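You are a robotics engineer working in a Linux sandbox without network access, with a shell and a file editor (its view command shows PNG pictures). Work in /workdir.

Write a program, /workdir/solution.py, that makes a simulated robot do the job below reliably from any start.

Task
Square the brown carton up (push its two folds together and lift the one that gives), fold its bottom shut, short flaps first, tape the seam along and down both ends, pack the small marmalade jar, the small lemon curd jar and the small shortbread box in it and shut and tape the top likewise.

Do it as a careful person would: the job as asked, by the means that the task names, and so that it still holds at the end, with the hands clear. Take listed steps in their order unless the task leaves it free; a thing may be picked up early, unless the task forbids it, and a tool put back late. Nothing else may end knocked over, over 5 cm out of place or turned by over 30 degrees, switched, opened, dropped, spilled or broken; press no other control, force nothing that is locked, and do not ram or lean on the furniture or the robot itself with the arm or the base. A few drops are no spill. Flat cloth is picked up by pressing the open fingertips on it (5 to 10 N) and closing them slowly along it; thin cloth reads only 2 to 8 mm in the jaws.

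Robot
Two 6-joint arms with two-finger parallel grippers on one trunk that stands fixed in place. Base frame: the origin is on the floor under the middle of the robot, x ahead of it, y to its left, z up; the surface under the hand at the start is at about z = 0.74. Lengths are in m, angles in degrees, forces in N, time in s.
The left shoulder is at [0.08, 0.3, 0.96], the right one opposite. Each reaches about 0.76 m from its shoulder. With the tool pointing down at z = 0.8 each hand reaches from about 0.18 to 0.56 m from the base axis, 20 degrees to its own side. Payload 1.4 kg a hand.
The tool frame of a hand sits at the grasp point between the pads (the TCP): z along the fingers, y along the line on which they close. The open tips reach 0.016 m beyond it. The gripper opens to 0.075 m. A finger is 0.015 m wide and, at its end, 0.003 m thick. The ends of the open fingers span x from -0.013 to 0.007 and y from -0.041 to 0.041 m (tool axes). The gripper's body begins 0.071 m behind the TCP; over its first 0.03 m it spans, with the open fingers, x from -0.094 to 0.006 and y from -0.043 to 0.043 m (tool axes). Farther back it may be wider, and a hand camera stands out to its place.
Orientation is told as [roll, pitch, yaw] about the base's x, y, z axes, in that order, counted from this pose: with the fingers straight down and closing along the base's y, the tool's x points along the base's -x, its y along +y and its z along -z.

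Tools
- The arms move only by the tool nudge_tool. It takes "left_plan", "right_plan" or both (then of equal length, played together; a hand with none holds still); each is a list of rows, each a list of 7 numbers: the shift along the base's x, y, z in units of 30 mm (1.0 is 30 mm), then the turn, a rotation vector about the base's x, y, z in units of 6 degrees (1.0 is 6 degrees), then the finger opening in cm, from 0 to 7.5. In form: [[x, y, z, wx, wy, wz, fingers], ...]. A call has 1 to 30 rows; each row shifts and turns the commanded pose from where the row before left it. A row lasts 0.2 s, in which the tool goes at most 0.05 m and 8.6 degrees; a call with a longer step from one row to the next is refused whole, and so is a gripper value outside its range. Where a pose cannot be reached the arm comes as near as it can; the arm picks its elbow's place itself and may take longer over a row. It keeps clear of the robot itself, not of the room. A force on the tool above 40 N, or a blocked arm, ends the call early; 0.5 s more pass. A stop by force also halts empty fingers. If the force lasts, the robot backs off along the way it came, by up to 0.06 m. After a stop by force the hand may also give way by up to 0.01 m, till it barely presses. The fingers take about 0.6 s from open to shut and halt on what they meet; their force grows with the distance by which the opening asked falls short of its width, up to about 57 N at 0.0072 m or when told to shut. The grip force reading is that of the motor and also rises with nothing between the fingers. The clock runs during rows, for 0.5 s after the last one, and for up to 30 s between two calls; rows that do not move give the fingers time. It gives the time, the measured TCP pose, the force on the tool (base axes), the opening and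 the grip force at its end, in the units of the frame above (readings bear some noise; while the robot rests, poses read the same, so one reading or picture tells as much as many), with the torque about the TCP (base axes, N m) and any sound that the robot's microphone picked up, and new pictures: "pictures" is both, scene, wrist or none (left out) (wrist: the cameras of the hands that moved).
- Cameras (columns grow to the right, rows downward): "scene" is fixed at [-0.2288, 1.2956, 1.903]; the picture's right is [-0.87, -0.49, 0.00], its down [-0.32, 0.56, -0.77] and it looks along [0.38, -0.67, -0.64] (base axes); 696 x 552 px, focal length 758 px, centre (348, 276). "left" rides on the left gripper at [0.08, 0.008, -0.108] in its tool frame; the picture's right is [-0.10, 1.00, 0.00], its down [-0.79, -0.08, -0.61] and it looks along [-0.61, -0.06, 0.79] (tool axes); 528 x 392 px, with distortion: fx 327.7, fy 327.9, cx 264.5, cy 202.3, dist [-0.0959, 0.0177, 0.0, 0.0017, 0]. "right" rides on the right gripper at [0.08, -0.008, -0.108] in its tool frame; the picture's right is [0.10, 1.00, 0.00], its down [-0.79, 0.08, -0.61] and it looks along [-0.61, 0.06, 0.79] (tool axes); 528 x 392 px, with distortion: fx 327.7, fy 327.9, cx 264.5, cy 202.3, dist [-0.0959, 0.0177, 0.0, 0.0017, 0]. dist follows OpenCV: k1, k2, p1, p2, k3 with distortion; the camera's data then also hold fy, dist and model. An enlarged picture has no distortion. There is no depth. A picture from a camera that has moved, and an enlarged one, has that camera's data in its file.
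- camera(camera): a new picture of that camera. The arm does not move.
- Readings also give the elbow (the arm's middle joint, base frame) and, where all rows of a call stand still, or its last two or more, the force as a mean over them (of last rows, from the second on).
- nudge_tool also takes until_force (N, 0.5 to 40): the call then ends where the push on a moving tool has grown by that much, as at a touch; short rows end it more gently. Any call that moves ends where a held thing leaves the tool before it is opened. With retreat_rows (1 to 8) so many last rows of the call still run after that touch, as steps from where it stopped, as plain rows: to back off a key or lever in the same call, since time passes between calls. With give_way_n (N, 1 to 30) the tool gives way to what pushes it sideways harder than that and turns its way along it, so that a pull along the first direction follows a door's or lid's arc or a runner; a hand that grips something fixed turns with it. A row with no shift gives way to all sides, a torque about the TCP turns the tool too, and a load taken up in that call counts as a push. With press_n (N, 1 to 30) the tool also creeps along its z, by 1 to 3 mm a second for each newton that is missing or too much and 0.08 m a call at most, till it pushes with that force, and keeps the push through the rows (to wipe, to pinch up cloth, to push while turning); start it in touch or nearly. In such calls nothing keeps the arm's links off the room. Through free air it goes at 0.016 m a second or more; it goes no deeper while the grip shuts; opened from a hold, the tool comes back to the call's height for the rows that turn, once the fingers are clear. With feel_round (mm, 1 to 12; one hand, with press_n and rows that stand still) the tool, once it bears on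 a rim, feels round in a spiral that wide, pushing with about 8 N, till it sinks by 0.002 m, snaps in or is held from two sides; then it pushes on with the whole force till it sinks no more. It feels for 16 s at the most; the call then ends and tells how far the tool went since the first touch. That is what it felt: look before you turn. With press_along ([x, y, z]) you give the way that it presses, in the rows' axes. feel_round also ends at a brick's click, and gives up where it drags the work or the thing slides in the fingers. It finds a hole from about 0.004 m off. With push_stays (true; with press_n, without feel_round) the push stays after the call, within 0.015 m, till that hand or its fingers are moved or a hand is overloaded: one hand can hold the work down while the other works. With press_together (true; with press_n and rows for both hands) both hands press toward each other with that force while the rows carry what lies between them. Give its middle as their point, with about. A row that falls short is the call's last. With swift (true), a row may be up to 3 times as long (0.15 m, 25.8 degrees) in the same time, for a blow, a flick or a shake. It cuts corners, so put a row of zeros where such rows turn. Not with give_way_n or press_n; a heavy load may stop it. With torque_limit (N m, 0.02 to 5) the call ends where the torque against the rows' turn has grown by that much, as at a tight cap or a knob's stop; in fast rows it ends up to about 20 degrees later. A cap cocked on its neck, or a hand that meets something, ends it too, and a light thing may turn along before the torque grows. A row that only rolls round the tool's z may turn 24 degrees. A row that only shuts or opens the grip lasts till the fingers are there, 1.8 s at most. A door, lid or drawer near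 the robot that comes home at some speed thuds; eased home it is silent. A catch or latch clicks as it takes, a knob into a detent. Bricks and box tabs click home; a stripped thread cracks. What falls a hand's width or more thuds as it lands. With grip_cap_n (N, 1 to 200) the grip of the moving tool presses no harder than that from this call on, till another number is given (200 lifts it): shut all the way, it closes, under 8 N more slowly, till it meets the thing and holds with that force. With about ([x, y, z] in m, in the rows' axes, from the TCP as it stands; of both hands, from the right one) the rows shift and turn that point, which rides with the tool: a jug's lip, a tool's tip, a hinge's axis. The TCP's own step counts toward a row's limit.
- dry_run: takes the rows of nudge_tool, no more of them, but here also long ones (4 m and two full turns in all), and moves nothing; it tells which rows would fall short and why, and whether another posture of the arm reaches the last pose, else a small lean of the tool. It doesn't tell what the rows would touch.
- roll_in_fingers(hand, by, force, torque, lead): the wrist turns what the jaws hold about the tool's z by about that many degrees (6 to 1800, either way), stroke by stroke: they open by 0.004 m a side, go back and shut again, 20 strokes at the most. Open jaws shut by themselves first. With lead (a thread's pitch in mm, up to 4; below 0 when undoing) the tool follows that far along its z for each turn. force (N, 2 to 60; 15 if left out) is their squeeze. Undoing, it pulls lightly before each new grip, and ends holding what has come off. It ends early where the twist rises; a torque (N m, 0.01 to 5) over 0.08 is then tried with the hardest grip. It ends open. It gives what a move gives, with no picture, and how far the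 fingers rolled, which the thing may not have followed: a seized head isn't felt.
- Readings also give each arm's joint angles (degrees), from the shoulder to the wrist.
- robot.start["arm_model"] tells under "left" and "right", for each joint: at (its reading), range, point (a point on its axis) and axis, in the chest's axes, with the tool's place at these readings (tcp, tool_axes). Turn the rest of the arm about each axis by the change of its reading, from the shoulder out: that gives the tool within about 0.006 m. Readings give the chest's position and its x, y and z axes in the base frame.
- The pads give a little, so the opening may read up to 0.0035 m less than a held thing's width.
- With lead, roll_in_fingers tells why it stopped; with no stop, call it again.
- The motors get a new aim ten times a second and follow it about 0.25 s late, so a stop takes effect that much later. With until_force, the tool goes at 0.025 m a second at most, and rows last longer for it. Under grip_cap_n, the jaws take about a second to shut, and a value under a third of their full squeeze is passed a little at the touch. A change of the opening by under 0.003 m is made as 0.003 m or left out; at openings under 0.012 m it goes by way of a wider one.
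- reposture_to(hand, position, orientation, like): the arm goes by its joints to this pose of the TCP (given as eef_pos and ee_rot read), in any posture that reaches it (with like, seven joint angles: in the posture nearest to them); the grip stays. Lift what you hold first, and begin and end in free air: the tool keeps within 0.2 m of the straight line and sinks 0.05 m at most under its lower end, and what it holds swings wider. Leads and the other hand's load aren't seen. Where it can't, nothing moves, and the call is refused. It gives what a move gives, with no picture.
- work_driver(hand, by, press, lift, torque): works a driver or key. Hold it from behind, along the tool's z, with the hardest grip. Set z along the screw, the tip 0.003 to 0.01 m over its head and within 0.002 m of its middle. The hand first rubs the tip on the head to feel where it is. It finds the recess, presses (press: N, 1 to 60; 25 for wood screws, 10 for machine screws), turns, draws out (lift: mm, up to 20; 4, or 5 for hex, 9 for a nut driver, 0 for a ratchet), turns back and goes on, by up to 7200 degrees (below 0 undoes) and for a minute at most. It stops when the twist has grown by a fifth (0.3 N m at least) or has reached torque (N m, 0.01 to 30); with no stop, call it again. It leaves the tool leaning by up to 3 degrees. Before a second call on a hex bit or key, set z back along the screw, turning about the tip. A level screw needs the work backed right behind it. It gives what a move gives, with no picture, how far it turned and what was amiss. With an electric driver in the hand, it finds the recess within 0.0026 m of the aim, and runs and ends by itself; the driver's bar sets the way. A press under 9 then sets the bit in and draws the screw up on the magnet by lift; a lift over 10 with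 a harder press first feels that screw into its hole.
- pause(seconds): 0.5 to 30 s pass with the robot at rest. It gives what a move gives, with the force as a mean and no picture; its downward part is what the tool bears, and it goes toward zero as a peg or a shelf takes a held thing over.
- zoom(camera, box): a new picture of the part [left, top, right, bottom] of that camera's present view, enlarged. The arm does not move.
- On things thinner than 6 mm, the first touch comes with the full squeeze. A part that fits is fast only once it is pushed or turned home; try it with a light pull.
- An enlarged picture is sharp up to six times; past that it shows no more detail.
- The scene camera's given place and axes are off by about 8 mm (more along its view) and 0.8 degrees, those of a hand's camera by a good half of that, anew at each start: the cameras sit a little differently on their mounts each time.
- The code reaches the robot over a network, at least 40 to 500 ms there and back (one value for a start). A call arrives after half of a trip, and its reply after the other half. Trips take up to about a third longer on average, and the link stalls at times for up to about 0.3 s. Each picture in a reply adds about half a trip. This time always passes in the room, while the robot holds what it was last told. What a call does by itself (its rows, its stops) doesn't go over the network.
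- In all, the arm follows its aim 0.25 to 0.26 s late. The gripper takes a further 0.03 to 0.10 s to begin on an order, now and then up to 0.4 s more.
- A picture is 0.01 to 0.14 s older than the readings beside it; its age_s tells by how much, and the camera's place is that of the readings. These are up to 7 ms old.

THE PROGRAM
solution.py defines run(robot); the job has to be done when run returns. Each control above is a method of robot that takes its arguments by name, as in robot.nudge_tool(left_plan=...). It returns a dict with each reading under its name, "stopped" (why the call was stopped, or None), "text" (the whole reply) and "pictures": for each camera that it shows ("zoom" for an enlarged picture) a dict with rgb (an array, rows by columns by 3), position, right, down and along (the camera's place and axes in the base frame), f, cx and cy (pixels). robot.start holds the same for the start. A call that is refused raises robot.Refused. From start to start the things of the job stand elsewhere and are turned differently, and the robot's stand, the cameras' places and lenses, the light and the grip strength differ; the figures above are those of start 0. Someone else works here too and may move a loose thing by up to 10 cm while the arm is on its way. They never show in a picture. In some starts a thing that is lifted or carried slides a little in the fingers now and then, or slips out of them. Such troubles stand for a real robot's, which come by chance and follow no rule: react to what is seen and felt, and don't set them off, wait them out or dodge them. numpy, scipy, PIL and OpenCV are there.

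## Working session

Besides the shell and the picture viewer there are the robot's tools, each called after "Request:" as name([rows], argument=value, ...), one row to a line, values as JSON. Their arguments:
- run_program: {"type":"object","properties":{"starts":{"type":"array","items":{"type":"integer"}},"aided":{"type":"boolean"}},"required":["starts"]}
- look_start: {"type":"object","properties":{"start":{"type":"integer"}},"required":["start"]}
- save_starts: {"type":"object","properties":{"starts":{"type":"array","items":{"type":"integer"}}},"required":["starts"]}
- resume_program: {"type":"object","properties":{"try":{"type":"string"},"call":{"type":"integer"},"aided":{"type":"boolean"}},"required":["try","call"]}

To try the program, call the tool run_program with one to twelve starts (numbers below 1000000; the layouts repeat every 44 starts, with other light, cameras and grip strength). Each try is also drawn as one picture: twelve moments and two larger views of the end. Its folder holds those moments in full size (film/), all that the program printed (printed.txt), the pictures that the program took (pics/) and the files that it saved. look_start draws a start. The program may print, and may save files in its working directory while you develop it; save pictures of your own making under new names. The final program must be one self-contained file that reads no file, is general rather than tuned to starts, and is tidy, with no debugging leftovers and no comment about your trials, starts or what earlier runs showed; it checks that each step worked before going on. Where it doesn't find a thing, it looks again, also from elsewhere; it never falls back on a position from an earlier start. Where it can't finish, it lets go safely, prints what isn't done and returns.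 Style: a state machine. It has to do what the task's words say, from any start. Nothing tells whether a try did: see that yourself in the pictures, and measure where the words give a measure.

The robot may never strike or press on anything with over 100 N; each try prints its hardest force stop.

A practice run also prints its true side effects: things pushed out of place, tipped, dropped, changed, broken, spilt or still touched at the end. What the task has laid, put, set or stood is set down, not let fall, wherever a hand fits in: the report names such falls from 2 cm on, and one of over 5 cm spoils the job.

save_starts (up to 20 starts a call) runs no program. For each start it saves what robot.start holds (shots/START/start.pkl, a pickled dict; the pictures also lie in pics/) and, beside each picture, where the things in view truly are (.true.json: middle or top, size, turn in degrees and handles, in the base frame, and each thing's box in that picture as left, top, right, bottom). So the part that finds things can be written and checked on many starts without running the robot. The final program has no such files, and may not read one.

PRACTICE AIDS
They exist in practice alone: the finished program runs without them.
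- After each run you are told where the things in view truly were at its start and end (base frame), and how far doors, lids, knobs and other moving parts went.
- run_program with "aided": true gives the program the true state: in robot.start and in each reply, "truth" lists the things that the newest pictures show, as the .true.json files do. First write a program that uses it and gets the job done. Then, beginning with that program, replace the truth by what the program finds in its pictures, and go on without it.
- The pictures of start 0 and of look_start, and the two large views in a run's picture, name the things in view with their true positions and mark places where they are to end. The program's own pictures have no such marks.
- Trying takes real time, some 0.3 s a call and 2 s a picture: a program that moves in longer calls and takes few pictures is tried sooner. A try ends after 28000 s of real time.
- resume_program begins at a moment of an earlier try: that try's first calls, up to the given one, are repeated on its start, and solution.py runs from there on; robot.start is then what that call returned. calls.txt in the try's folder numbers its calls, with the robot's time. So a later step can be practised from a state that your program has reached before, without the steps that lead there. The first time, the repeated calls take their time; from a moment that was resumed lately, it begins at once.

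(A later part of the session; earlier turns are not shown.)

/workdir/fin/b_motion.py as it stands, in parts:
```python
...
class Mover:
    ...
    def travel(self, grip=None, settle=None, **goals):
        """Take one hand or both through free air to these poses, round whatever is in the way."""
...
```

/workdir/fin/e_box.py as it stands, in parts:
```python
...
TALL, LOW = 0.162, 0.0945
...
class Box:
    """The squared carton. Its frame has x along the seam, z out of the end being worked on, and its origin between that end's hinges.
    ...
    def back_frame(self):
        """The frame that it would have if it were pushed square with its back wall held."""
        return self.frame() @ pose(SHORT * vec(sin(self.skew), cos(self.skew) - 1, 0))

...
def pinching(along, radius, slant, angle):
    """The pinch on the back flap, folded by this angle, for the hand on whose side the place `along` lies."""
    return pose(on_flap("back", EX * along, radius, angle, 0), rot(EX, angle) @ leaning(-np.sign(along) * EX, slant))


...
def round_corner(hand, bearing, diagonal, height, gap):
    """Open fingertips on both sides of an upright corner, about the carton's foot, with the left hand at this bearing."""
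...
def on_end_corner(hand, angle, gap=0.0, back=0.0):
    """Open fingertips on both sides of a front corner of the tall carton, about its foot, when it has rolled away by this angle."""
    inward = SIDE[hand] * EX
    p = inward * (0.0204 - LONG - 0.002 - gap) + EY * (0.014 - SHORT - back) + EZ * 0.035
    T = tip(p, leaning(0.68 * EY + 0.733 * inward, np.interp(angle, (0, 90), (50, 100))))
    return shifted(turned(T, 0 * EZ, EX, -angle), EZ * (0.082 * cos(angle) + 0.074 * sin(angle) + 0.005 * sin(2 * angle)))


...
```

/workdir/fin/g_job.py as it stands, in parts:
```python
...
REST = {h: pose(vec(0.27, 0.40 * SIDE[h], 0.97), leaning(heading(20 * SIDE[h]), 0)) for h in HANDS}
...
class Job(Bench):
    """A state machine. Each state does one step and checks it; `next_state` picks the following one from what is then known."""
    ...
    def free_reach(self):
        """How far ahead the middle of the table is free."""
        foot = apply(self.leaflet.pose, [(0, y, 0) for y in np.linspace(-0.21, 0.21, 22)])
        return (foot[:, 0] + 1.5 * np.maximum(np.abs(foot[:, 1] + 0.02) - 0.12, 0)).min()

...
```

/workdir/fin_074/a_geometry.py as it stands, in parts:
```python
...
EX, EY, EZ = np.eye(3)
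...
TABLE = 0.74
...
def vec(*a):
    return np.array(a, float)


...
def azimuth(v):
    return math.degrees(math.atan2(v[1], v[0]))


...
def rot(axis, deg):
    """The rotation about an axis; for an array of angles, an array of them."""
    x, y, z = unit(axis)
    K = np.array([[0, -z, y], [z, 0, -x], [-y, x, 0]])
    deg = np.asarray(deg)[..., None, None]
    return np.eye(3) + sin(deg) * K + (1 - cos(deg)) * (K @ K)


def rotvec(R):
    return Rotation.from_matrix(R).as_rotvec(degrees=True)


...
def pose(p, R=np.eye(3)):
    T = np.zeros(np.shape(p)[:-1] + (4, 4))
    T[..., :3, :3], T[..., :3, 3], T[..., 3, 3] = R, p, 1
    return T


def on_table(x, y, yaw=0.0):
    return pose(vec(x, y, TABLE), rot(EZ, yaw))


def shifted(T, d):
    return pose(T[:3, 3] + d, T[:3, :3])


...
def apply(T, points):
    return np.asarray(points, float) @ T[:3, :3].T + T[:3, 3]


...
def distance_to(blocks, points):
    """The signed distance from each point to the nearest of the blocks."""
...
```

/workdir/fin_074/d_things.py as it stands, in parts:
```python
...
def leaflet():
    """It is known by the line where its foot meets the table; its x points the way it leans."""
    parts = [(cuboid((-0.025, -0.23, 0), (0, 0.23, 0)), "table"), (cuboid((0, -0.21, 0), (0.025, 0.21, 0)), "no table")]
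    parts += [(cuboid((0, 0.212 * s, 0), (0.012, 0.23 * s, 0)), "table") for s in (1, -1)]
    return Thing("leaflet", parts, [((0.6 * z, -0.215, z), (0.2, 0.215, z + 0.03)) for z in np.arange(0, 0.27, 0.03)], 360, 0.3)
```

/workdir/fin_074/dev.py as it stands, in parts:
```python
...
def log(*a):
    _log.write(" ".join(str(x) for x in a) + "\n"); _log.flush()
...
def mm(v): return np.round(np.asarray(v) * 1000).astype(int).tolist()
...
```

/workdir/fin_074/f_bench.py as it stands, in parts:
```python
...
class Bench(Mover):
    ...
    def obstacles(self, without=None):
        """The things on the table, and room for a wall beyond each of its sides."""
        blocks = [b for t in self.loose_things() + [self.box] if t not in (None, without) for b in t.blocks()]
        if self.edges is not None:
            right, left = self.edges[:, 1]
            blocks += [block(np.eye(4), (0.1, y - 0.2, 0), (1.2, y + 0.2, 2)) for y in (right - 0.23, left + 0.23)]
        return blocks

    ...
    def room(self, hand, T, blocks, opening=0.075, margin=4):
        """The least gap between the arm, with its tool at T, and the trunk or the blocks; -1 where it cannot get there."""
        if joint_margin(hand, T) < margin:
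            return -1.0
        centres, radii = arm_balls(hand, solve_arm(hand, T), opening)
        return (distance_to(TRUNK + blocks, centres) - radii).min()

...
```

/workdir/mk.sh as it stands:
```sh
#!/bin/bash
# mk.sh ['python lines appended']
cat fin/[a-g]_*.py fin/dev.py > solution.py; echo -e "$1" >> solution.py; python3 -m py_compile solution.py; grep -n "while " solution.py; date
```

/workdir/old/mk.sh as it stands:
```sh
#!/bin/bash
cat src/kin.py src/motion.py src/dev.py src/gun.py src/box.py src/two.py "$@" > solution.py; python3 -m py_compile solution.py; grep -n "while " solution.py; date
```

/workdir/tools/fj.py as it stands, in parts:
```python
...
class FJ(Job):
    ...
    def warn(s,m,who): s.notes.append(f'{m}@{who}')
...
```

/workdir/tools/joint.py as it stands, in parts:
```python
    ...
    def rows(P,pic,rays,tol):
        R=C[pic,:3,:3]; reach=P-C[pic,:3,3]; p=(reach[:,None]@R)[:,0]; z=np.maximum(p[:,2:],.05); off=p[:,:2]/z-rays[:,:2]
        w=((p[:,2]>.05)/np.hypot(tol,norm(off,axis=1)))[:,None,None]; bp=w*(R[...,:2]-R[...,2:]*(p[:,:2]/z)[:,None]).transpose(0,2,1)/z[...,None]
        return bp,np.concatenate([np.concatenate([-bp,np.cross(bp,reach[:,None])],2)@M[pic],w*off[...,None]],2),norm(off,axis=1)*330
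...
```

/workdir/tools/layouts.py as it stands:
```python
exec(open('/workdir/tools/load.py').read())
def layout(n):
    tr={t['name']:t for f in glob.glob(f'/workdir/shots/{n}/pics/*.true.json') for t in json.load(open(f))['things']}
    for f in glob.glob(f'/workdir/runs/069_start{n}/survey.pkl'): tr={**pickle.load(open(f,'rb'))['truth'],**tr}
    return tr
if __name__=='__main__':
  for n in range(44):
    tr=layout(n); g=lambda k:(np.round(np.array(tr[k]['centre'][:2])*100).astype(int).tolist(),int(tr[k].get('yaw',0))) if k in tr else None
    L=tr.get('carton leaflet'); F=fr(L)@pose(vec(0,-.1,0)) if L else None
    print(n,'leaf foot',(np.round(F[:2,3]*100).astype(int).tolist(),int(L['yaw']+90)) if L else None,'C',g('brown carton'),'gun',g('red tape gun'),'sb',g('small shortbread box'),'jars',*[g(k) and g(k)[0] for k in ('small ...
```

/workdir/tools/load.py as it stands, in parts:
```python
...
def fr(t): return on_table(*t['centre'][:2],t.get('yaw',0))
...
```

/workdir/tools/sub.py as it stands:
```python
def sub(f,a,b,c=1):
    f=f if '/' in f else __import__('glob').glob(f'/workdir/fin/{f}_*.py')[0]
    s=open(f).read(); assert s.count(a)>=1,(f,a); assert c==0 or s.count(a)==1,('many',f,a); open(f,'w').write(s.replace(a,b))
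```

View /workdir/view/m.png

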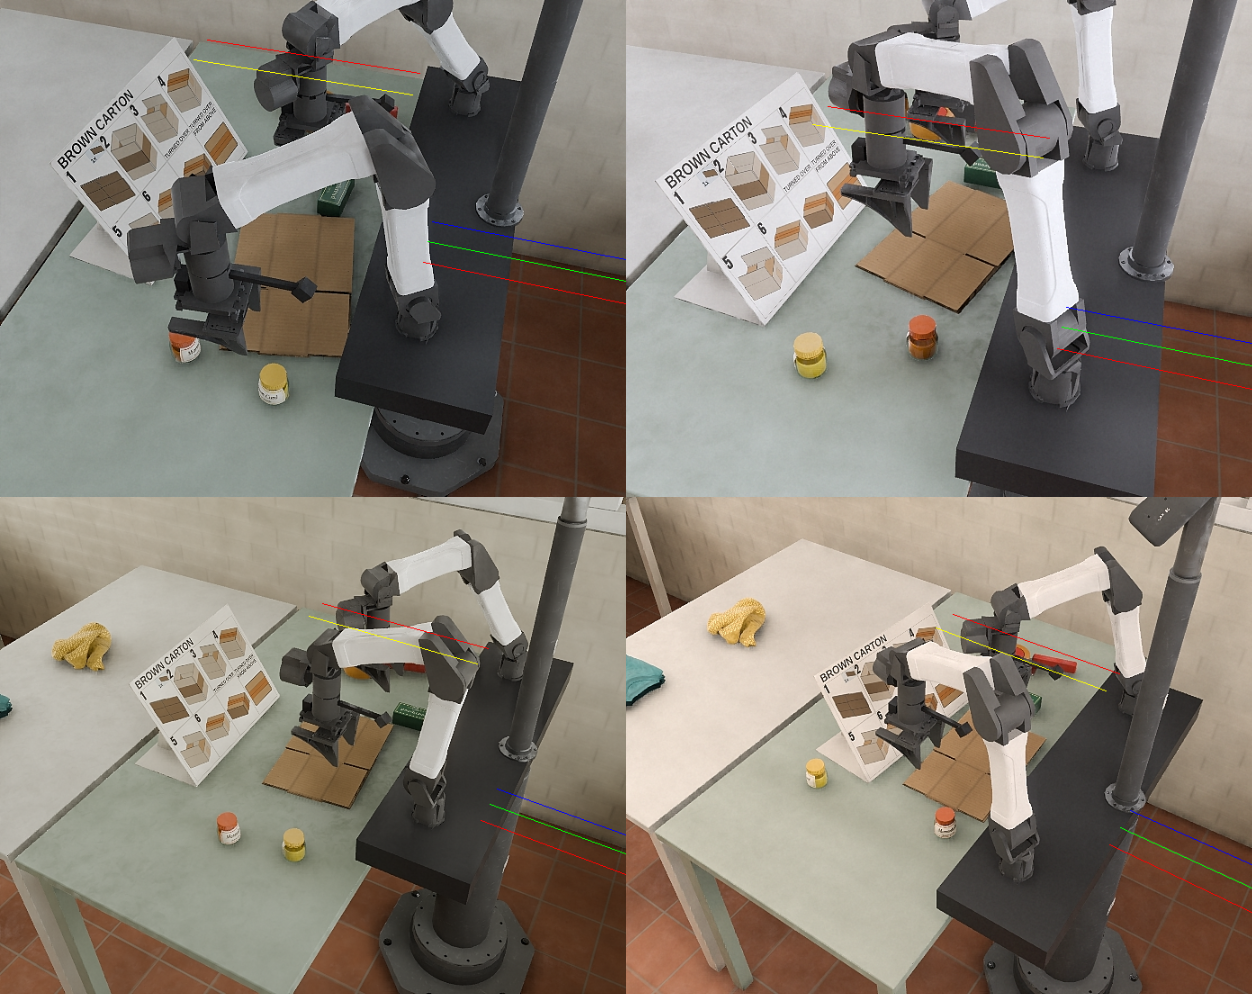

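```bash
cd /workdir; python3 - <<'E'
exec(open('/workdir/tools/sub.py').read())
sub('f','(right - 0.23, left + 0.23)','(right - 0.27, left + 0.27)')
E
cat tools/fj.py; (time timeout 500 python3 tools/fj.py 14 22 36 28 -q) 2>&1 | cut -c1-220 | tail -70
```

```text
"""offline check of the whole job on an ideal robot with stubbed perception: python3 tools/fj.py START.. [-v]"""
exec(open('/workdir/tools/layouts.py').read().split("if __name__")[0])
import traceback
VERB='-v' in sys.argv
class Fake:
    class Refused(Exception): pass
    def __init__(s,n):
        s.n=n; s.start=pickle.load(open(f'/workdir/shots/{n}/start.pkl','rb')); s.T={h:read_pose(s.start,h) for h in HANDS}; s.W={h:.075 for h in HANDS}; s.t=0.; s.calls=0; s.pics=0
    def reply(s,**k):
        r=dict(clock=round(s.t,1),stopped=None,text='',pictures={},**k); s.calls+=1
        for h in HANDS:
            r[h+'_eef_pos']=s.T[h][:3,3]; r[h+'_ee_rot']=Rotation.from_matrix(s.T[h][:3,:3]@DOWN.T).as_euler('xyz',degrees=True); r[h+'_ft_force']=np.zeros(3); r[h+'_gripper_width']=s.W[h]
        return r
    def nudge_tool(s,left_plan=None,right_plan=None,**k):
        P={h:p for h,p in (('left',left_plan),('right',right_plan)) if p}
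        for i in range(len(next(iter(P.values())))):
            for h,p in P.items():
                r=np.array(p[i]); s.T[h]=pose(s.T[h][:3,3]+r[:3]*.03,from_rotvec(r[3:6]*6)@s.T[h][:3,:3]); s.W[h]=r[6]/100
                assert norm(r[:3])*.03<=.05 and norm(r[3:6])*6<=8.6 and 0<=r[6]<=7.5,r
            s.t+=.2
        s.t+=.8
        return s.reply()
JOINT_LAG*=0; JOINT_PLAY*=0
Thing.refine=lambda s,v,T:(T,1.)
Box.match=lambda s,v:(1,1)
Box.bare_length=lambda s,v:0
def agreement(*a): return (2,1)
class FJ(Job):
    def at(s,h): return s.arms[h].goal
    def view(s,h): s.robot.t+=.4; s.robot.pics+=1
    def survey(s):
        s.survey_views(); tr=layout(s.robot.n)
        if 'red tape gun' not in tr: tr['red tape gun']=dict(centre=[.45,tr['small shortbread box']['centre'][1]-.18],yaw=5)
        tp=true_poses(tr,s.robot.n)
        s.flat.pose,s.gun.pose=tp['carton'],tp['gun']
        for t,k in zip(s.items,('short','lemon','marm')): t.pose=tp[k]
        far=max(tp['carton'][0,3]+.2,*[t.pose[0,3]+.08 for t in s.items if abs(t.pose[1,3])<.3],.56)
        s.leaflet.pose=fr(tr['carton leaflet'])@pose(vec(0,-.1,0),rot(EZ,90)) if 'carton leaflet' in tr else on_table(far,.03)
        near=s.leaflet.pose[0,3]-.46; r=tp['gun'][1,3]-.22; s.edges=np.array([[near,r],[near+.69,r+1.28]])
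        s.travel(**REST); s.spot=s.free_reach()
    def search(s,*a): return True
    def orient_flat(s,v): pass
    def see_box(s):
        v=s.look(s.box.middle(),s.free_hands())
        if s.box.lying: s.box.skew=min(s.box.skew,10)
        return v
    def fingers(s,h,o,f=200):
        super().fingers(h,o,f)
        fr_=sys._getframe(1)
        return np.mean(fr_.f_locals['thing'].widths) if fr_.f_code.co_name=='lift' else .0025
    def still_held(s,t): return True
    def take_stock(s):
        s.unsure=False; s.see_box()
    def move(s,*a,**k):
        s.heard+='rip'; who=sys._getframe(1); who=who.f_back if who.f_code.co_name in('travel','move','roll') else who; who=f'{who.f_code.co_name}:{who.f_lineno}'
        log_=[]
        for h in HANDS:
            if h in k:
                arm=s.arms[h]
                def hf(T,f,arm=arm,h=h):
                    o=Arm.head_for(arm,T,f); log_.append((h,arm.q,arm.grip,o)); return o
                arm.head_for=hf
        q0={h:s.arms[h].q for h in HANDS}
        super().move(*a,**k)
        Q={h:np.array([q for g,q,_,_ in log_ if g==h] or [q0[h]]) for h in HANDS}
        B={h:s.arms[h].balls(Q[h]) for h in HANDS}
        for h in HANDS:
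            if h in k:
                c,r=B[h]; m=min((Q[h]-JOINT_RANGE[:,0]).min(),(JOINT_RANGE[:,1]-Q[h]).min(),Q[h][:,2].min()-20)
                if m<2: s.warn(f'{h} joint margin {m:.0f}',who)
                for name,bl in [('trunk',TRUNK),('leaflet',s.leaflet.blocks() if s.leaflet.pose is not None else []),('wall',s.obstacles()[-2:] if s.edges is not None else [])]+[(t.name,t.blocks()) for t in [s.gun,*s.items] if t in s.loose_things() and s.target is not t]:
                    d=(distance_to(bl,c)-r).min()
                    if d<.0: s.warn(f'{h} {name} {d*1000:.0f}',who)
                d=(c[...,2]-r-TABLE)[:,30:30+len(PALM_BALLS)].min()
                if d<0: s.warn(f'{h} table {d*1000:.0f}',who)
        d=between_balls(B['left'],B['right'])
        if d.min()<(-.011 if 'tape' in who else .002): s.warn(f'arms {d.min()*1000:.0f} row{d.min(1).argmin()}/{len(d)} ball{d.min(0).argmin()}',who)
    target=None
    def lift(s,t,*a): s.target=t; super().lift(t,*a)
    def warn(s,m,who): s.notes.append(f'{m}@{who}')
    def next_state(s):
        st=super().next_state(); s.target=None
        if '-q' in sys.argv and st and st.__name__=='square_up': st=None
        if getattr(s,'cur',None):
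            line=f'{s.cur} {s.robot.t-s.t0:.0f}s'+(f' cpu{time.time()-s.c0:.0f}' if time.time()-s.c0>4 else '')
            s.seq.append(line)
            if s.cur in('make_room','return_gun') and '-m' in sys.argv: print('   ',s.cur,[(t.name[:5],mm(t.pose[:2,3]).tolist(),round(azimuth(t.pose[:3,0]))) for t in (s.gun,*s.items) if t.pose is not s.was.get(t)])
            s.was={t:t.pose for t in (s.gun,*s.items)}
            if VERB or s.notes: print('  ',line,s.box and s.box.place.round(2),*dict.fromkeys(s.notes),flush=True)
        else: s.seq=[]
        s.cur=st and st.__name__; s.t0=s.robot.t; s.c0=time.time(); s.notes=[]
        return st
    def let_go(s):
        if sys.exc_info()[0]: print('     at',[f'{f.name}:{f.lineno}' for f in traceback.extract_tb(sys.exc_info()[2])][1:5]); 
        if sum(s.setbacks.values())>2: raise SystemError
        super().let_go()
if __name__=='__main__':
  for n in [int(a) for a in sys.argv[1:] if a.isdigit()]:
    R=Fake(n); t=time.time(); J=FJ(R); print('== start',n)
    try: J.run()
    except SystemError: pass
    except Exception: traceback.print_exc(file=sys.stdout)
    print(n,'spot',J.spot and round(J.spot,2),'t',round(R.t),'calls',R.calls,'pics',R.pics,'cpu',round(time.time()-t),' '.join(f'{k}×{len(list(g))}' for k,g in itertools.groupby(x.split()[0] for x in J.seq)) if '-s' in sys.argv else '',flush=True)
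== start 14
Not done: square the carton up; shut and tape the bottom; pack the shortbread box; pack the lemon curd jar; pack the marmalade jar; shut and tape the top; put the tape gun back
14 spot 0.45 t 121 calls 56 pics 28 cpu 6 
== start 22
Not done: square the carton up; shut and tape the bottom; pack the shortbread box; pack the lemon curd jar; pack the marmalade jar; shut and tape the top; put the tape gun back
22 spot 0.46 t 114 calls 48 pics 27 cpu 5 
== start 36
Not done: square the carton up; shut and tape the bottom; pack the shortbread box; pack the lemon curd jar; pack the marmalade jar; shut and tape the top; put the tape gun back
36 spot 0.43 t 114 calls 55 pics 28 cpu 5 
== start 28
Not done: square the carton up; shut and tape the bottom; pack the shortbread box; pack the lemon curd jar; pack the marmalade jar; shut and tape the top; put the tape gun back
28 spot 0.49 t 86 calls 40 pics 23 cpu 4 

real	0m19.885s
user	0m19.592s
sys	0m0.446s
```

```bash
cd /workdir; sed -i 's/def let_go(s):/def let_go(s,*a):/; s/super().let_go()/super().let_go(*a)/' tools/fj.py; (timeout 500 python3 tools/fj.py 14 22 > /tmp/o1 2>&1 &  timeout 500 python3 tools/fj.py 36 28 31 > /tmp/o2 2>&1; wait); cut -c1-330 /tmp/o1 /tmp/o2 | tail -70
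```

```text
== start 14
   stand_up 17s [  0.34   0.   -85.  ] right trunk -28@stand_up:1509 right trunk -26@stand_up:1510
   tape 50s [  0.33  -0.05 110.  ] arms -15 row9/10 ball46@tape:1711 arms -15 row0/10 ball46@tape:1713
   tape 50s [  0.33  -0.05 290.  ] arms -17 row9/10 ball46@tape:1711 arms -17 row0/10 ball46@tape:1713
   roll_over 14s [  0.34   0.   268.  ] left trunk -30@roll_over:1777 right trunk -30@roll_over:1777 left trunk -30@roll_over:1778 right trunk -30@roll_over:1778 left trunk -16@roll_over:1779 right trunk -17@roll_over:1779
   stand_up 21s [  0.34   0.   -85.  ] right trunk -12@stand_up:1509 right trunk -6@stand_up:1510
   fold_right 24s [  0.33  -0.05 -70.  ] left joint margin 0@fold_right:1632
   fold_long 26s [  0.33  -0.05 -70.  ] left joint margin 0@fold_long:1649
   tape 50s [  0.33  -0.05 110.  ] arms -15 row9/10 ball46@tape:1711 arms -15 row0/10 ball46@tape:1713
   steer 13s [  0.31   0.   182.  ] left trunk -28@steer:1763 left trunk -40@steer:1764
   steer 14s [  0.31   0.   272.  ] right trunk -7@steer:1760 right trunk -30@steer:1761 right trunk -24@steer:1762 left trunk -12@steer:1764
   tape 50s [  0.33  -0.05 290.  ] arms -17 row9/10 ball46@tape:1711 arms -17 row0/10 ball46@tape:1713
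Done.
14 spot 0.45 t 864 calls 357 pics 94 cpu 16 
== start 22
   stand_up 17s [  0.35   0.   -85.  ] right trunk -27@stand_up:1509 right trunk -26@stand_up:1510
   tape 48s [  0.34  -0.05 110.  ] arms -15 row9/10 ball46@tape:1711 arms -15 row0/10 ball46@tape:1713
   tape 48s [  0.34  -0.05 290.  ] arms -16 row9/10 ball46@tape:1711 arms -16 row0/10 ball46@tape:1713
   roll_over 14s [  0.34   0.   268.  ] left trunk -29@roll_over:1777 right trunk -30@roll_over:1777 left trunk -25@roll_over:1778 right trunk -30@roll_over:1778 left trunk -12@roll_over:1779 right trunk -17@roll_over:1779
   stand_up 21s [  0.35   0.   -85.  ] right trunk -9@stand_up:1509 right trunk -1@stand_up:1510
   fold_right 24s [  0.34  -0.05 -70.  ] left joint margin 1@fold_right:1632
   fold_long 26s [  0.34  -0.05 -70.  ] left joint margin 1@fold_long:1649
   tape 48s [  0.34  -0.05 110.  ] arms -15 row9/10 ball46@tape:1711 arms -15 row0/10 ball46@tape:1713
   steer 13s [  0.32   0.   182.  ] left trunk -20@steer:1763 left trunk -33@steer:1764
   steer 14s [  0.32   0.   272.  ] right trunk -7@steer:1760 right trunk -23@steer:1761 right trunk -16@steer:1762 left trunk -5@steer:1764
   tape 48s [  0.34  -0.05 290.  ] arms -16 row9/10 ball46@tape:1711 arms -16 row0/10 ball46@tape:1713
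Done.
22 spot 0.46 t 851 calls 359 pics 95 cpu 15 
== start 36
   stand_up 18s [  0.32   0.   -85.  ] right trunk -28@stand_up:1509 right trunk -27@stand_up:1510
   tape 50s [  0.3   -0.05 110.  ] arms -18 row9/10 ball46@tape:1711 arms -18 row0/10 ball46@tape:1713
   steer 13s [  0.28   0.   182.  ] left trunk -3@steer:1763 left trunk -13@steer:1764
   steer 13s [  0.28   0.   272.  ] right trunk -8@steer:1761 right trunk -4@steer:1762
   tape 50s [  0.3   -0.05 290.  ] arms -21 row9/10 ball46@tape:1711 arms -21 row0/10 ball46@tape:1713
   roll_over 14s [  0.31   0.   268.  ] left trunk -30@roll_over:1777 right trunk -30@roll_over:1777 left trunk -30@roll_over:1778 right trunk -30@roll_over:1778 left trunk -17@roll_over:1779 right trunk -17@roll_over:1779
   stand_up 21s [  0.32   0.   -85.  ] right trunk -19@stand_up:1509 right trunk -16@stand_up:1510
   fold_right 24s [  0.3   -0.05 -70.  ] left joint margin -5@fold_right:1632
   fold_long 27s [  0.3   -0.05 -70.  ] left joint margin -5@fold_long:1649 left joint margin 2@fold_long:1653 left joint margin 0@fold_long:1655
   tape 50s [  0.3   -0.05 110.  ] right joint margin -2@tape:1702 right joint margin -2@tape:1705 right joint margin -1@tape:1708 arms -18 row9/10 ball46@tape:1711 arms -18 row0/10 ball46@tape:1713 right trunk -9@tape:1721 right trunk -5@tape:1726
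   steer 13s [  0.28   0.   182.  ] left trunk -55@steer:1763 left trunk -65@steer:1764 left trunk -10@look:1090
   steer 14s [  0.28   0.   272.  ] right trunk -13@steer:1760 right trunk -56@steer:1761 right trunk -51@steer:1762 left trunk -26@steer:1763 right trunk -20@steer:1763 left trunk -38@steer:1764
   steer 13s [  0.3   -0.05 290.  ] right trunk -7@steer:1760 right trunk -26@steer:1761 right trunk -20@steer:1762 right trunk -2@steer:1763
   tape 50s [  0.3   -0.05 290.  ] right joint margin -2@tape:1702 right joint margin -2@tape:1705 right joint margin -1@tape:1708 arms -21 row9/10 ball46@tape:1711 arms -21 row0/10 ball46@tape:1713 right trunk -9@tape:1721 right trunk -5@tape:1726
Done.
36 spot 0.43 t 853 calls 356 pics 94 cpu 16 
== start 28
   stand_up 17s [  0.37   0.   -85.  ] right trunk -21@stand_up:1509 right trunk -20@stand_up:1510
   tape 50s [  0.37  -0.05 110.  ] arms -11 row9/10 ball46@tape:1711 arms -11 row0/10 ball46@tape:1713
   tape 50s [  0.37  -0.05 290.  ] arms -12 row9/10 ball46@tape:1711 arms -12 row0/10 ball46@tape:1713
   roll_over 14s [  0.37   0.   268.  ] right trunk -12@roll_over:1777 right trunk -8@roll_over:1778
   tape 50s [  0.37  -0.05 110.  ] arms -11 row9/10 ball46@tape:1711 arms -11 row0/10 ball46@tape:1713
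   steer 14s [  0.35   0.   182.  ] left trunk -2@steer:1764
   tape 50s [  0.37  -0.05 290.  ] arms -12 row9/10 ball46@tape:1711 arms -12 row0/10 ball46@tape:1713
Done.
28 spot 0.49 t 844 calls 351 pics 90 cpu 15 
== start 31
Done.
31 spot 0.56 t 866 calls 357 pics 94 cpu 15 
```

```bash
cd /workdir; python3 - <<'E'
exec(open('/workdir/tools/sub.py').read())
sub('/workdir/tools/fj.py',"""if d<.0: s.warn(f'{h} {name} {d*1000:.0f}',who)""","""D=distance_to(bl,c)-r; i,j=np.unravel_index(D.argmin(),D.shape)
                    if d<.0: s.warn(f'{h[0]} {name} {d*1000:.0f} row{i}/{len(D)} b{j} {mm(c[i,j])}',who)""")
sub('/workdir/tools/fj.py',"""        s.travel(**REST); s.spot=s.free_reach()""","""        if 'SPOT' in os.environ: s.leaflet.pose=shifted(s.leaflet.pose,EX*(float(os.environ['SPOT'])-s.free_reach()))
        s.travel(**REST); s.spot=s.free_reach()""")
E
cat > /tmp/s10.py <<'E'
exec(open('/workdir/tools/layouts.py').read().split("if __name__")[0])
out=[]
for n in range(44):
    tr=layout(n)
    if 'carton leaflet' not in tr: out.append((9,n)); continue
    T=fr(tr['carton leaflet'])@pose(vec(0,-.1,0),rot(EZ,90)); foot=apply(T,[(0,y,0) for y in np.linspace(-.21,.21,22)])
    out.append((round((foot[:, 0] + 1.5 * np.maximum(np.abs(foot[:, 1] + 0.02) - 0.12, 0)).min(),3),n,round(T[1,3],2),round(azimuth(T[:3,0]))))
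print(*[tuple(map(float,o)) for o in sorted(out)])
E
python3 /tmp/s10.py; (SPOT=.49 timeout 500 python3 tools/fj.py 14 > /tmp/o1 2>&1 &  SPOT=.52 timeout 500 python3 tools/fj.py 14 > /tmp/o2 2>&1; wait); cut -c1-330 /tmp/o1 /tmp/o2 | grep -v "tape 5"; sed -n '/^def leaflet/,$p' fin/d_things.py
```

```text
(0.426, 36.0, 0.03, -14.0) (0.453, 14.0, 0.09, -17.0) (0.46, 22.0, -0.0, -5.0) (0.492, 28.0, -0.01, -5.0) (0.516, 34.0, 0.06, -7.0) (0.521, 42.0, 0.01, 5.0) (0.523, 43.0, 0.01, -6.0) (0.564, 2.0, 0.2, -5.0) (0.568, 15.0, 0.14, -5.0) (0.575, 40.0, 0.2, 5.0) (0.588, 27.0, 0.02, 1.0) (0.608, 30.0, 0.07, 0.0) (0.618, 23.0, -0.18, -9.0) (0.623, 6.0, 0.1, 0.0) (0.626, 3.0, 0.09, 1.0) (0.627, 7.0, 0.16, -15.0) (0.634, 0.0, 0.16, 2.0) (0.641, 9.0, -0.05, -17.0) (0.655, 8.0, 0.04, 2.0) (0.668, 1.0, 0.02, -1.0) (0.668, 4.0, 0.07, -2.0) (0.675, 11.0, 0.03, 2.0) (0.684, 5.0, 0.02, -8.0) (0.703, 10.0, -0.04, 4.0) (9.0, 12.0) (9.0, 13.0) (9.0, 16.0) (9.0, 17.0) (9.0, 18.0) (9.0, 19.0) (9.0, 20.0) (9.0, 21.0) (9.0, 24.0) (9.0, 25.0) (9.0, 26.0) (9.0, 29.0) (9.0, 31.0) (9.0, 32.0) (9.0, 33.0) (9.0, 35.0) (9.0, 37.0) (9.0, 38.0) (9.0, 39.0) (9.0, 41.0)
== start 14
   stand_up 17s [  0.37   0.   -85.  ] r trunk -21 row16/17 b11 [149 -24 877]@stand_up:1509 r trunk -12 row0/4 b11 [161 -22 878]@stand_up:1510
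   roll_over 14s [  0.37   0.   268.  ] r trunk -14 row7/8 b44 [ 172 -211  881]@roll_over:1777 r trunk -10 row0/6 b44 [ 176 -204  881]@roll_over:1778
   steer 14s [  0.35   0.   182.  ] l trunk -4 row4/6 b44 [182 210 884]@steer:1764
Done.
14 spot 0.49 t 862 calls 357 pics 94 cpu 15 
== start 14
   stand_up 17s [  0.37   0.   -85.  ] r trunk -13 row16/17 b12 [160  -2 885]@stand_up:1509 r trunk -6 row0/4 b13 [156  19 892]@stand_up:1510
Done.
14 spot 0.52 t 861 calls 357 pics 94 cpu 15 
def leaflet():
    """It is known by the line where its foot meets the table; its x points the way it leans."""
    parts = [(cuboid((-0.025, -0.23, 0), (0, 0.23, 0)), "table"), (cuboid((0, -0.21, 0), (0.025, 0.21, 0)), "no table")]
    parts += [(cuboid((0, 0.212 * s, 0), (0.012, 0.23 * s, 0)), "table") for s in (1, -1)]
    return Thing("leaflet", parts, [((0.6 * z, -0.215, z), (0.2, 0.215, z + 0.03)) for z in np.arange(0, 0.27, 0.03)], 360, 0.3)
```

```bash
cd /workdir; cat > exp/k1.py <<'E'
def run(robot):
    J = Job(robot); J.spot = 0.6
    J.travel(**REST)
    def probe(name, hand, T, grip):
        P = [shifted(T, EX * d) for d in np.arange(0.10, -0.121, -0.01)]
        A = J.arms[hand].told; rows = []
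        for B in [shifted(P[0], EZ * 0.1)] + P:
            rows.append([float(x) for x in (*((B[:3, 3] - A[:3, 3]) / 0.03), *(rotvec(B[:3, :3] @ A[:3, :3].T) / 6), grip)]); A = B
        r = robot.dry_run(**{hand + "_plan": rows})
        log(name, "model", [round(1000 * J.room(hand, B, [], grip / 100, -99)) for B in P]); log("   ", r["text"][:900].replace("\n", " | "))
    b = Box((*apply(on_table(0.355, 0, -90), (-0.057, -0.0455, 0))[:2], -90), TALL, True, 10); f = b.back_frame()
    T = f @ shifted(pinching(0.045, 0.045, 42, -22), -0.003 * EY)
    probe("stand", "right", shifted(T, f[:3, :3] @ vec(0.01, -0.005, 0.048)), 6)
    probe("roll", "right", on_table(0.385, 0, -92) @ on_end_corner("right", 90), 6)
    probe("rolloff", "right", on_table(0.385, 0, -92) @ on_end_corner("right", 90, 0.025, 0.05), 6)
    probe("steer", "left", shifted(round_corner("left", 137, 9.6, LOW - 0.038, 0.016), vec(0.345, 0, TABLE)), 6)
    probe("steer", "left", shifted(round_corner("left", 137, -9.6, LOW - 0.038, 0.016), vec(0.345, 0, TABLE)), 6)
E
./mk.sh "$(cat exp/k1.py)"
```

```text
872:    It is TALL while it stands on its unfolded top flaps and LOW once its bottom is shut. Lying, it has its back wall uppermost.
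1693:        """Lay a strip up the right end and along the seam while the left hand holds the carton, and cut it beyond the left end."""
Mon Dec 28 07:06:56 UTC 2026  File "solution.py", line 1989
    log(name, "model", [round(1000 * J.room(hand, B, [], grip / 100, -99)) for B in P]); log("   ", r["text"][:900].replace("
                                                                                                                            ^
SyntaxError: unterminated string literal (detected at line 1989)
```

Request:
run_program(starts=[10], aided=true)

```text
start 10: the program crashed; ended at 0 s after 0 calls; force stops 0; side effects: none; picture: runs/075_start10/film.png
truly, at the start (base frame, m): brown carton middle [0.44, 0.08, 0.742], turned -89.0 degrees; small marmalade jar middle [0.542, 0.333, 0.771], turned -133.0 degrees; brown carton inside top [0.4, 0.079, 0.813], turned -89.0 degrees; small lemon curd jar middle [0.637, -0.038, 0.771], turned 111.0 degrees; small shortbread box middle [0.524, -0.236, 0.76], turned 161.0 degrees; brown carton left bottom flap middle [0.362, 0.108, 0.748], turned to 0.0 degrees (shut 90.0, open 0.0); brown carton front bottom flap middle [0.358, 0.078, 0.742], turned to 0.0 degrees (shut 90.0, open 0.0); brown carton left wall middle [0.439, 0.11, 0.748], turned to 2.0 degrees (shut 90.0, open 0.0); brown carton left top flap middle [0.516, 0.111, 0.748], turned to 0.0 degrees (shut 90.0, open 0.0); brown carton back bottom flap middle [0.361, -0.062, 0.751], turned to 0.0 degrees (shut 90.0, open 0.0); brown carton front top flap middle [0.521, 0.081, 0.742], turned to 0.0 degrees (shut 90.0, open 0.0); brown carton back wall middle [0.442, -0.06, 0.751], turned to 178.0 degrees (shut 90.0, open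 0.0); brown carton right bottom flap middle [0.366, -0.092, 0.744], turned to -0.0 degrees (shut 90.0, open 0.0); brown carton right wall middle [0.443, -0.09, 0.744], turned to 2.0 degrees (shut 90.0, open 0.0); red tape gun middle [0.561, -0.406, 0.769], turned 3.0 degrees; brown carton back top flap middle [0.524, -0.058, 0.751], turned to 0.0 degrees (shut 90.0, open 0.0)
truly, at the end (base frame, m): brown carton middle [0.44, 0.08, 0.742], turned -89.0 degrees; small marmalade jar middle [0.542, 0.333, 0.771], turned -133.0 degrees; brown carton inside top [0.4, 0.079, 0.813], turned -89.0 degrees; small lemon curd jar middle [0.637, -0.038, 0.771], turned 111.0 degrees; small shortbread box middle [0.524, -0.236, 0.76], turned 161.0 degrees; brown carton left bottom flap middle [0.362, 0.108, 0.748], turned to 0.0 degrees (shut 90.0, open 0.0); brown carton front bottom flap middle [0.358, 0.078, 0.742], turned to 0.0 degrees (shut 90.0, open 0.0); brown carton left wall middle [0.439, 0.11, 0.748], turned to 2.0 degrees (shut 90.0, open 0.0); brown carton left top flap middle [0.516, 0.111, 0.748], turned to 0.0 degrees (shut 90.0, open 0.0); brown carton back bottom flap middle [0.361, -0.062, 0.751], turned to 0.0 degrees (shut 90.0, open 0.0); brown carton front top flap middle [0.521, 0.081, 0.742], turned to 0.0 degrees (shut 90.0, open 0.0); brown carton back wall middle [0.442, -0.06, 0.751], turned to 178.0 degrees (shut 90.0, open 0.0); brown carton right bottom flap middle [0.366, -0.092, 0.744], turned to -0.0 degrees (shut 90.0, open 0.0); brown carton right wall middle [0.443, -0.09, 0.744], turned to 2.0 degrees (shut 90.0, open 0.0); red tape gun middle [0.561, -0.406, 0.769], turned 3.0 degrees; brown carton back top flap middle [0.524, -0.058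, 0.751], turned to 0.0 degrees (shut 90.0, open 0.0)
truly, parts that move: brown carton left bottom flap turns from 90 (shut) to 0 (open) degrees: 0 at the start, 0 to 0 on the way, 0 at the end; brown carton front bottom flap turns from 90 (shut) to 0 (open) degrees: 0 at the start, 0 to 0 on the way, 0 at the end; brown carton left wall turns from 90 (shut) to 0 (open) degrees: 2 at the start, 2 to 2 on the way, 2 at the end; brown carton left top flap turns from 90 (shut) to 0 (open) degrees: 0 at the start, 0 to 0 on the way, 0 at the end; brown carton back bottom flap turns from 90 (shut) to 0 (open) degrees: 0 at the start, 0 to 0 on the way, 0 at the end; brown carton front top flap turns from 90 (shut) to 0 (open) degrees: 0 at the start, 0 to 0 on the way, 0 at the end; brown carton back wall turns from 90 (shut) to 0 (open) degrees: 178 at the start, 178 to 178 on the way, 178 at the end; brown carton right bottom flap turns from 90 (shut) to 0 (open) degrees: -0 at the start, -0 to -0 on the way, -0 at the end
Traceback (most recent call last):
  File "solution.py", line 1989
    log(name, "model", [round(1000 * J.room(hand, B, [], grip / 100, -99)) for B in P]); log("   ", r["text"][:900].replace("
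                                                                                                                            ^
SyntaxError: unterminated string literal (detected at line 1989)
```

```bash
cd /workdir; cat runs/075_start10/log.txt | cut -c1-700
```

```text
cat: runs/075_start10/log.txt: No such file or directory
```

```bash
cd /workdir; cat mk.sh; sed -i 's/echo -e "\$1"/printf "%s\\n" "$1"/; s/echo "\$1"/printf "%s\\n" "$1"/' mk.sh; sed -i 's/replace("\\n", /replace(chr(10), /' exp/k1.py; ./mk.sh "$(cat exp/k1.py)"; python3 -m py_compile solution.py && echo ok
```

```text
#!/bin/bash
# mk.sh ['python lines appended']
cat fin/[a-g]_*.py fin/dev.py > solution.py; echo -e "$1" >> solution.py; python3 -m py_compile solution.py; grep -n "while " solution.py; date
872:    It is TALL while it stands on its unfolded top flaps and LOW once its bottom is shut. Lying, it has its back wall uppermost.
1693:        """Lay a strip up the right end and along the seam while the left hand holds the carton, and cut it beyond the left end."""
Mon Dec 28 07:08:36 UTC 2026
ok
```

Request:
run_program(starts=[12], aided=true)

```text
start 12: the program ran to its end; ended at 4 s after 6 calls; force stops 0; side effects: none; picture: runs/076_start12/film.png
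truly, at the start (base frame, m): brown carton middle [0.393, 0.183, 0.742], turned -102.0 degrees; small marmalade jar middle [0.415, 0.424, 0.771], turned 104.0 degrees; brown carton inside top [0.354, 0.191, 0.813], turned -102.0 degrees; small lemon curd jar middle [0.696, 0.32, 0.771], turned -48.0 degrees; small shortbread box middle [0.445, -0.199, 0.76], turned 0.0 degrees; brown carton back bottom flap middle [0.285, 0.063, 0.751], turned to 0.0 degrees (shut 90.0, open 0.0); brown carton right bottom flap middle [0.283, 0.033, 0.744], turned to -0.0 degrees (shut 90.0, open 0.0); brown carton back wall middle [0.365, 0.046, 0.751], turned to 178.0 degrees (shut 90.0, open 0.0); brown carton right wall middle [0.358, 0.017, 0.744], turned to 2.0 degrees (shut 90.0, open 0.0); brown carton right top flap middle [0.434, 0.001, 0.744], turned to -0.0 degrees (shut 90.0, open 0.0); brown carton back top flap middle [0.444, 0.03, 0.751], turned to 0.0 degrees (shut 90.0, open 0.0); brown carton left bottom flap middle [0.323, 0.229, 0.748], turned to 0.0 degrees (shut 90.0, open 0.0); brown carton front bottom flap middle [0.313, 0.2, 0.742], turned to 0.0 degrees (shut 90.0, open 0.0); brown carton left wall middle [0.399, 0.213, 0.748], turned to 2.0 degrees (shut 90.0, open 0.0); brown carton front top flap middle [0.473, 0.167, 0.742], turned to 0.0 degrees (shut 90.0, open 0.0); brown carton left top flap middle [0.475, 0.197, 0.748], turned to 0.0 degrees (shut 90.0, open 0.0)
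truly, at the end (base frame, m): brown carton middle [0.393, 0.183, 0.742], turned -102.0 degrees; small marmalade jar middle [0.415, 0.424, 0.771], turned 104.0 degrees; brown carton inside top [0.354, 0.191, 0.813], turned -102.0 degrees; small lemon curd jar middle [0.696, 0.32, 0.771], turned -48.0 degrees; small shortbread box middle [0.445, -0.199, 0.76], turned 0.0 degrees; brown carton left bottom flap middle [0.323, 0.229, 0.748], turned to 0.0 degrees (shut 90.0, open 0.0); brown carton front bottom flap middle [0.313, 0.2, 0.742], turned to 0.0 degrees (shut 90.0, open 0.0); brown carton left wall middle [0.399, 0.213, 0.748], turned to 2.0 degrees (shut 90.0, open 0.0); red tape gun middle [0.51, -0.354, 0.769], turned 19.0 degrees; brown carton left top flap middle [0.475, 0.197, 0.748], turned to 0.0 degrees (shut 90.0, open 0.0); brown carton front top flap middle [0.473, 0.167, 0.742], turned to 0.0 degrees (shut 90.0, open 0.0); brown carton back bottom flap middle [0.285, 0.063, 0.751], turned to 0.0 degrees (shut 90.0, open 0.0); brown carton back wall middle [0.365, 0.046, 0.751], turned to 178.0 degrees (shut 90.0, open 0.0)
truly, parts that move: brown carton back bottom flap turns from 90 (shut) to 0 (open) degrees: 0 at the start, 0 to 0 on the way, 0 at the end; brown carton right bottom flap turns from 90 (shut) to 0 (open) degrees: -0 at the start, -0 to -0 on the way, -0 at the end; brown carton back wall turns from 90 (shut) to 0 (open) degrees: 178 at the start, 178 to 178 on the way, 178 at the end; brown carton right wall turns from 90 (shut) to 0 (open) degrees: 2 at the start, 2 to 2 on the way, 2 at the end; brown carton right top flap turns from 90 (shut) to 0 (open) degrees: -0 at the start, -0 to -0 on the way, -0 at the end; brown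 carton back top flap turns from 90 (shut) to 0 (open) degrees: 0 at the start, 0 to 0 on the way, 0 at the end; brown carton left bottom flap turns from 90 (shut) to 0 (open) degrees: 0 at the start, 0 to 0 on the way, 0 at the end; brown carton front bottom flap turns from 90 (shut) to 0 (open) degrees: 0 at the start, 0 to 0 on the way, 0 at the end
```

```bash
cd /workdir; cat runs/076_start12/log.txt | cut -c1-700
```

```text
stand model [33, 27, 18, 10, 3, -6, -7, -13, -13, -14, -21, -21, -27, -27, -28, -28, -28, -30, -32, -32, -32, -32, -32]
    right hand would fall short: row 10, 11, 12, 13, 14, 15, 16, 17, 18, 19, 20, 21, 22, 23, 24 (row 10: the arm would meet the robot's body; short by 0.006 m and 0.0 degrees; no clear posture reaches the last pose from here)
roll model [129, 132, 135, 138, 141, 144, 146, 148, 150, 145, 136, 127, 118, 110, 101, 93, 85, 77, 70, 64, 58, 53, 49]
    every row is in reach
rolloff model [134, 138, 141, 144, 146, 149, 151, 153, 155, 157, 158, 155, 148, 140, 134, 127, 121, 116, 111, 106, 102, 99, 97]
    every row is in reach
steer model [98, 88, 78, 68, 58, 48, 38, 28, 18, 8, -2, -12, -22, -32, -42, -52, -62, -65, -65, -65, -65, -65, -65]
    left hand would fall short: row 14, 15, 16, 17, 18, 19, 20, 21, 22, 23, 24 (row 14: the arm would meet the robot's body; short by 0.011 m and 0.0 degrees; no clear posture reaches the last pose from here)
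steer model [127, 117, 107, 97, 87, 77, 67, 57, 47, 37, 27, 17, 7, -3, -13, -23, -33, -43, -53, -63, -65, -65, -65]
    left hand would fall short: row 17, 18, 19, 20, 21, 22, 23, 24 (row 17: the arm would meet the robot's body; short by 0.013 m and 0.0 degrees; no clear posture reaches the last pose from here)
```

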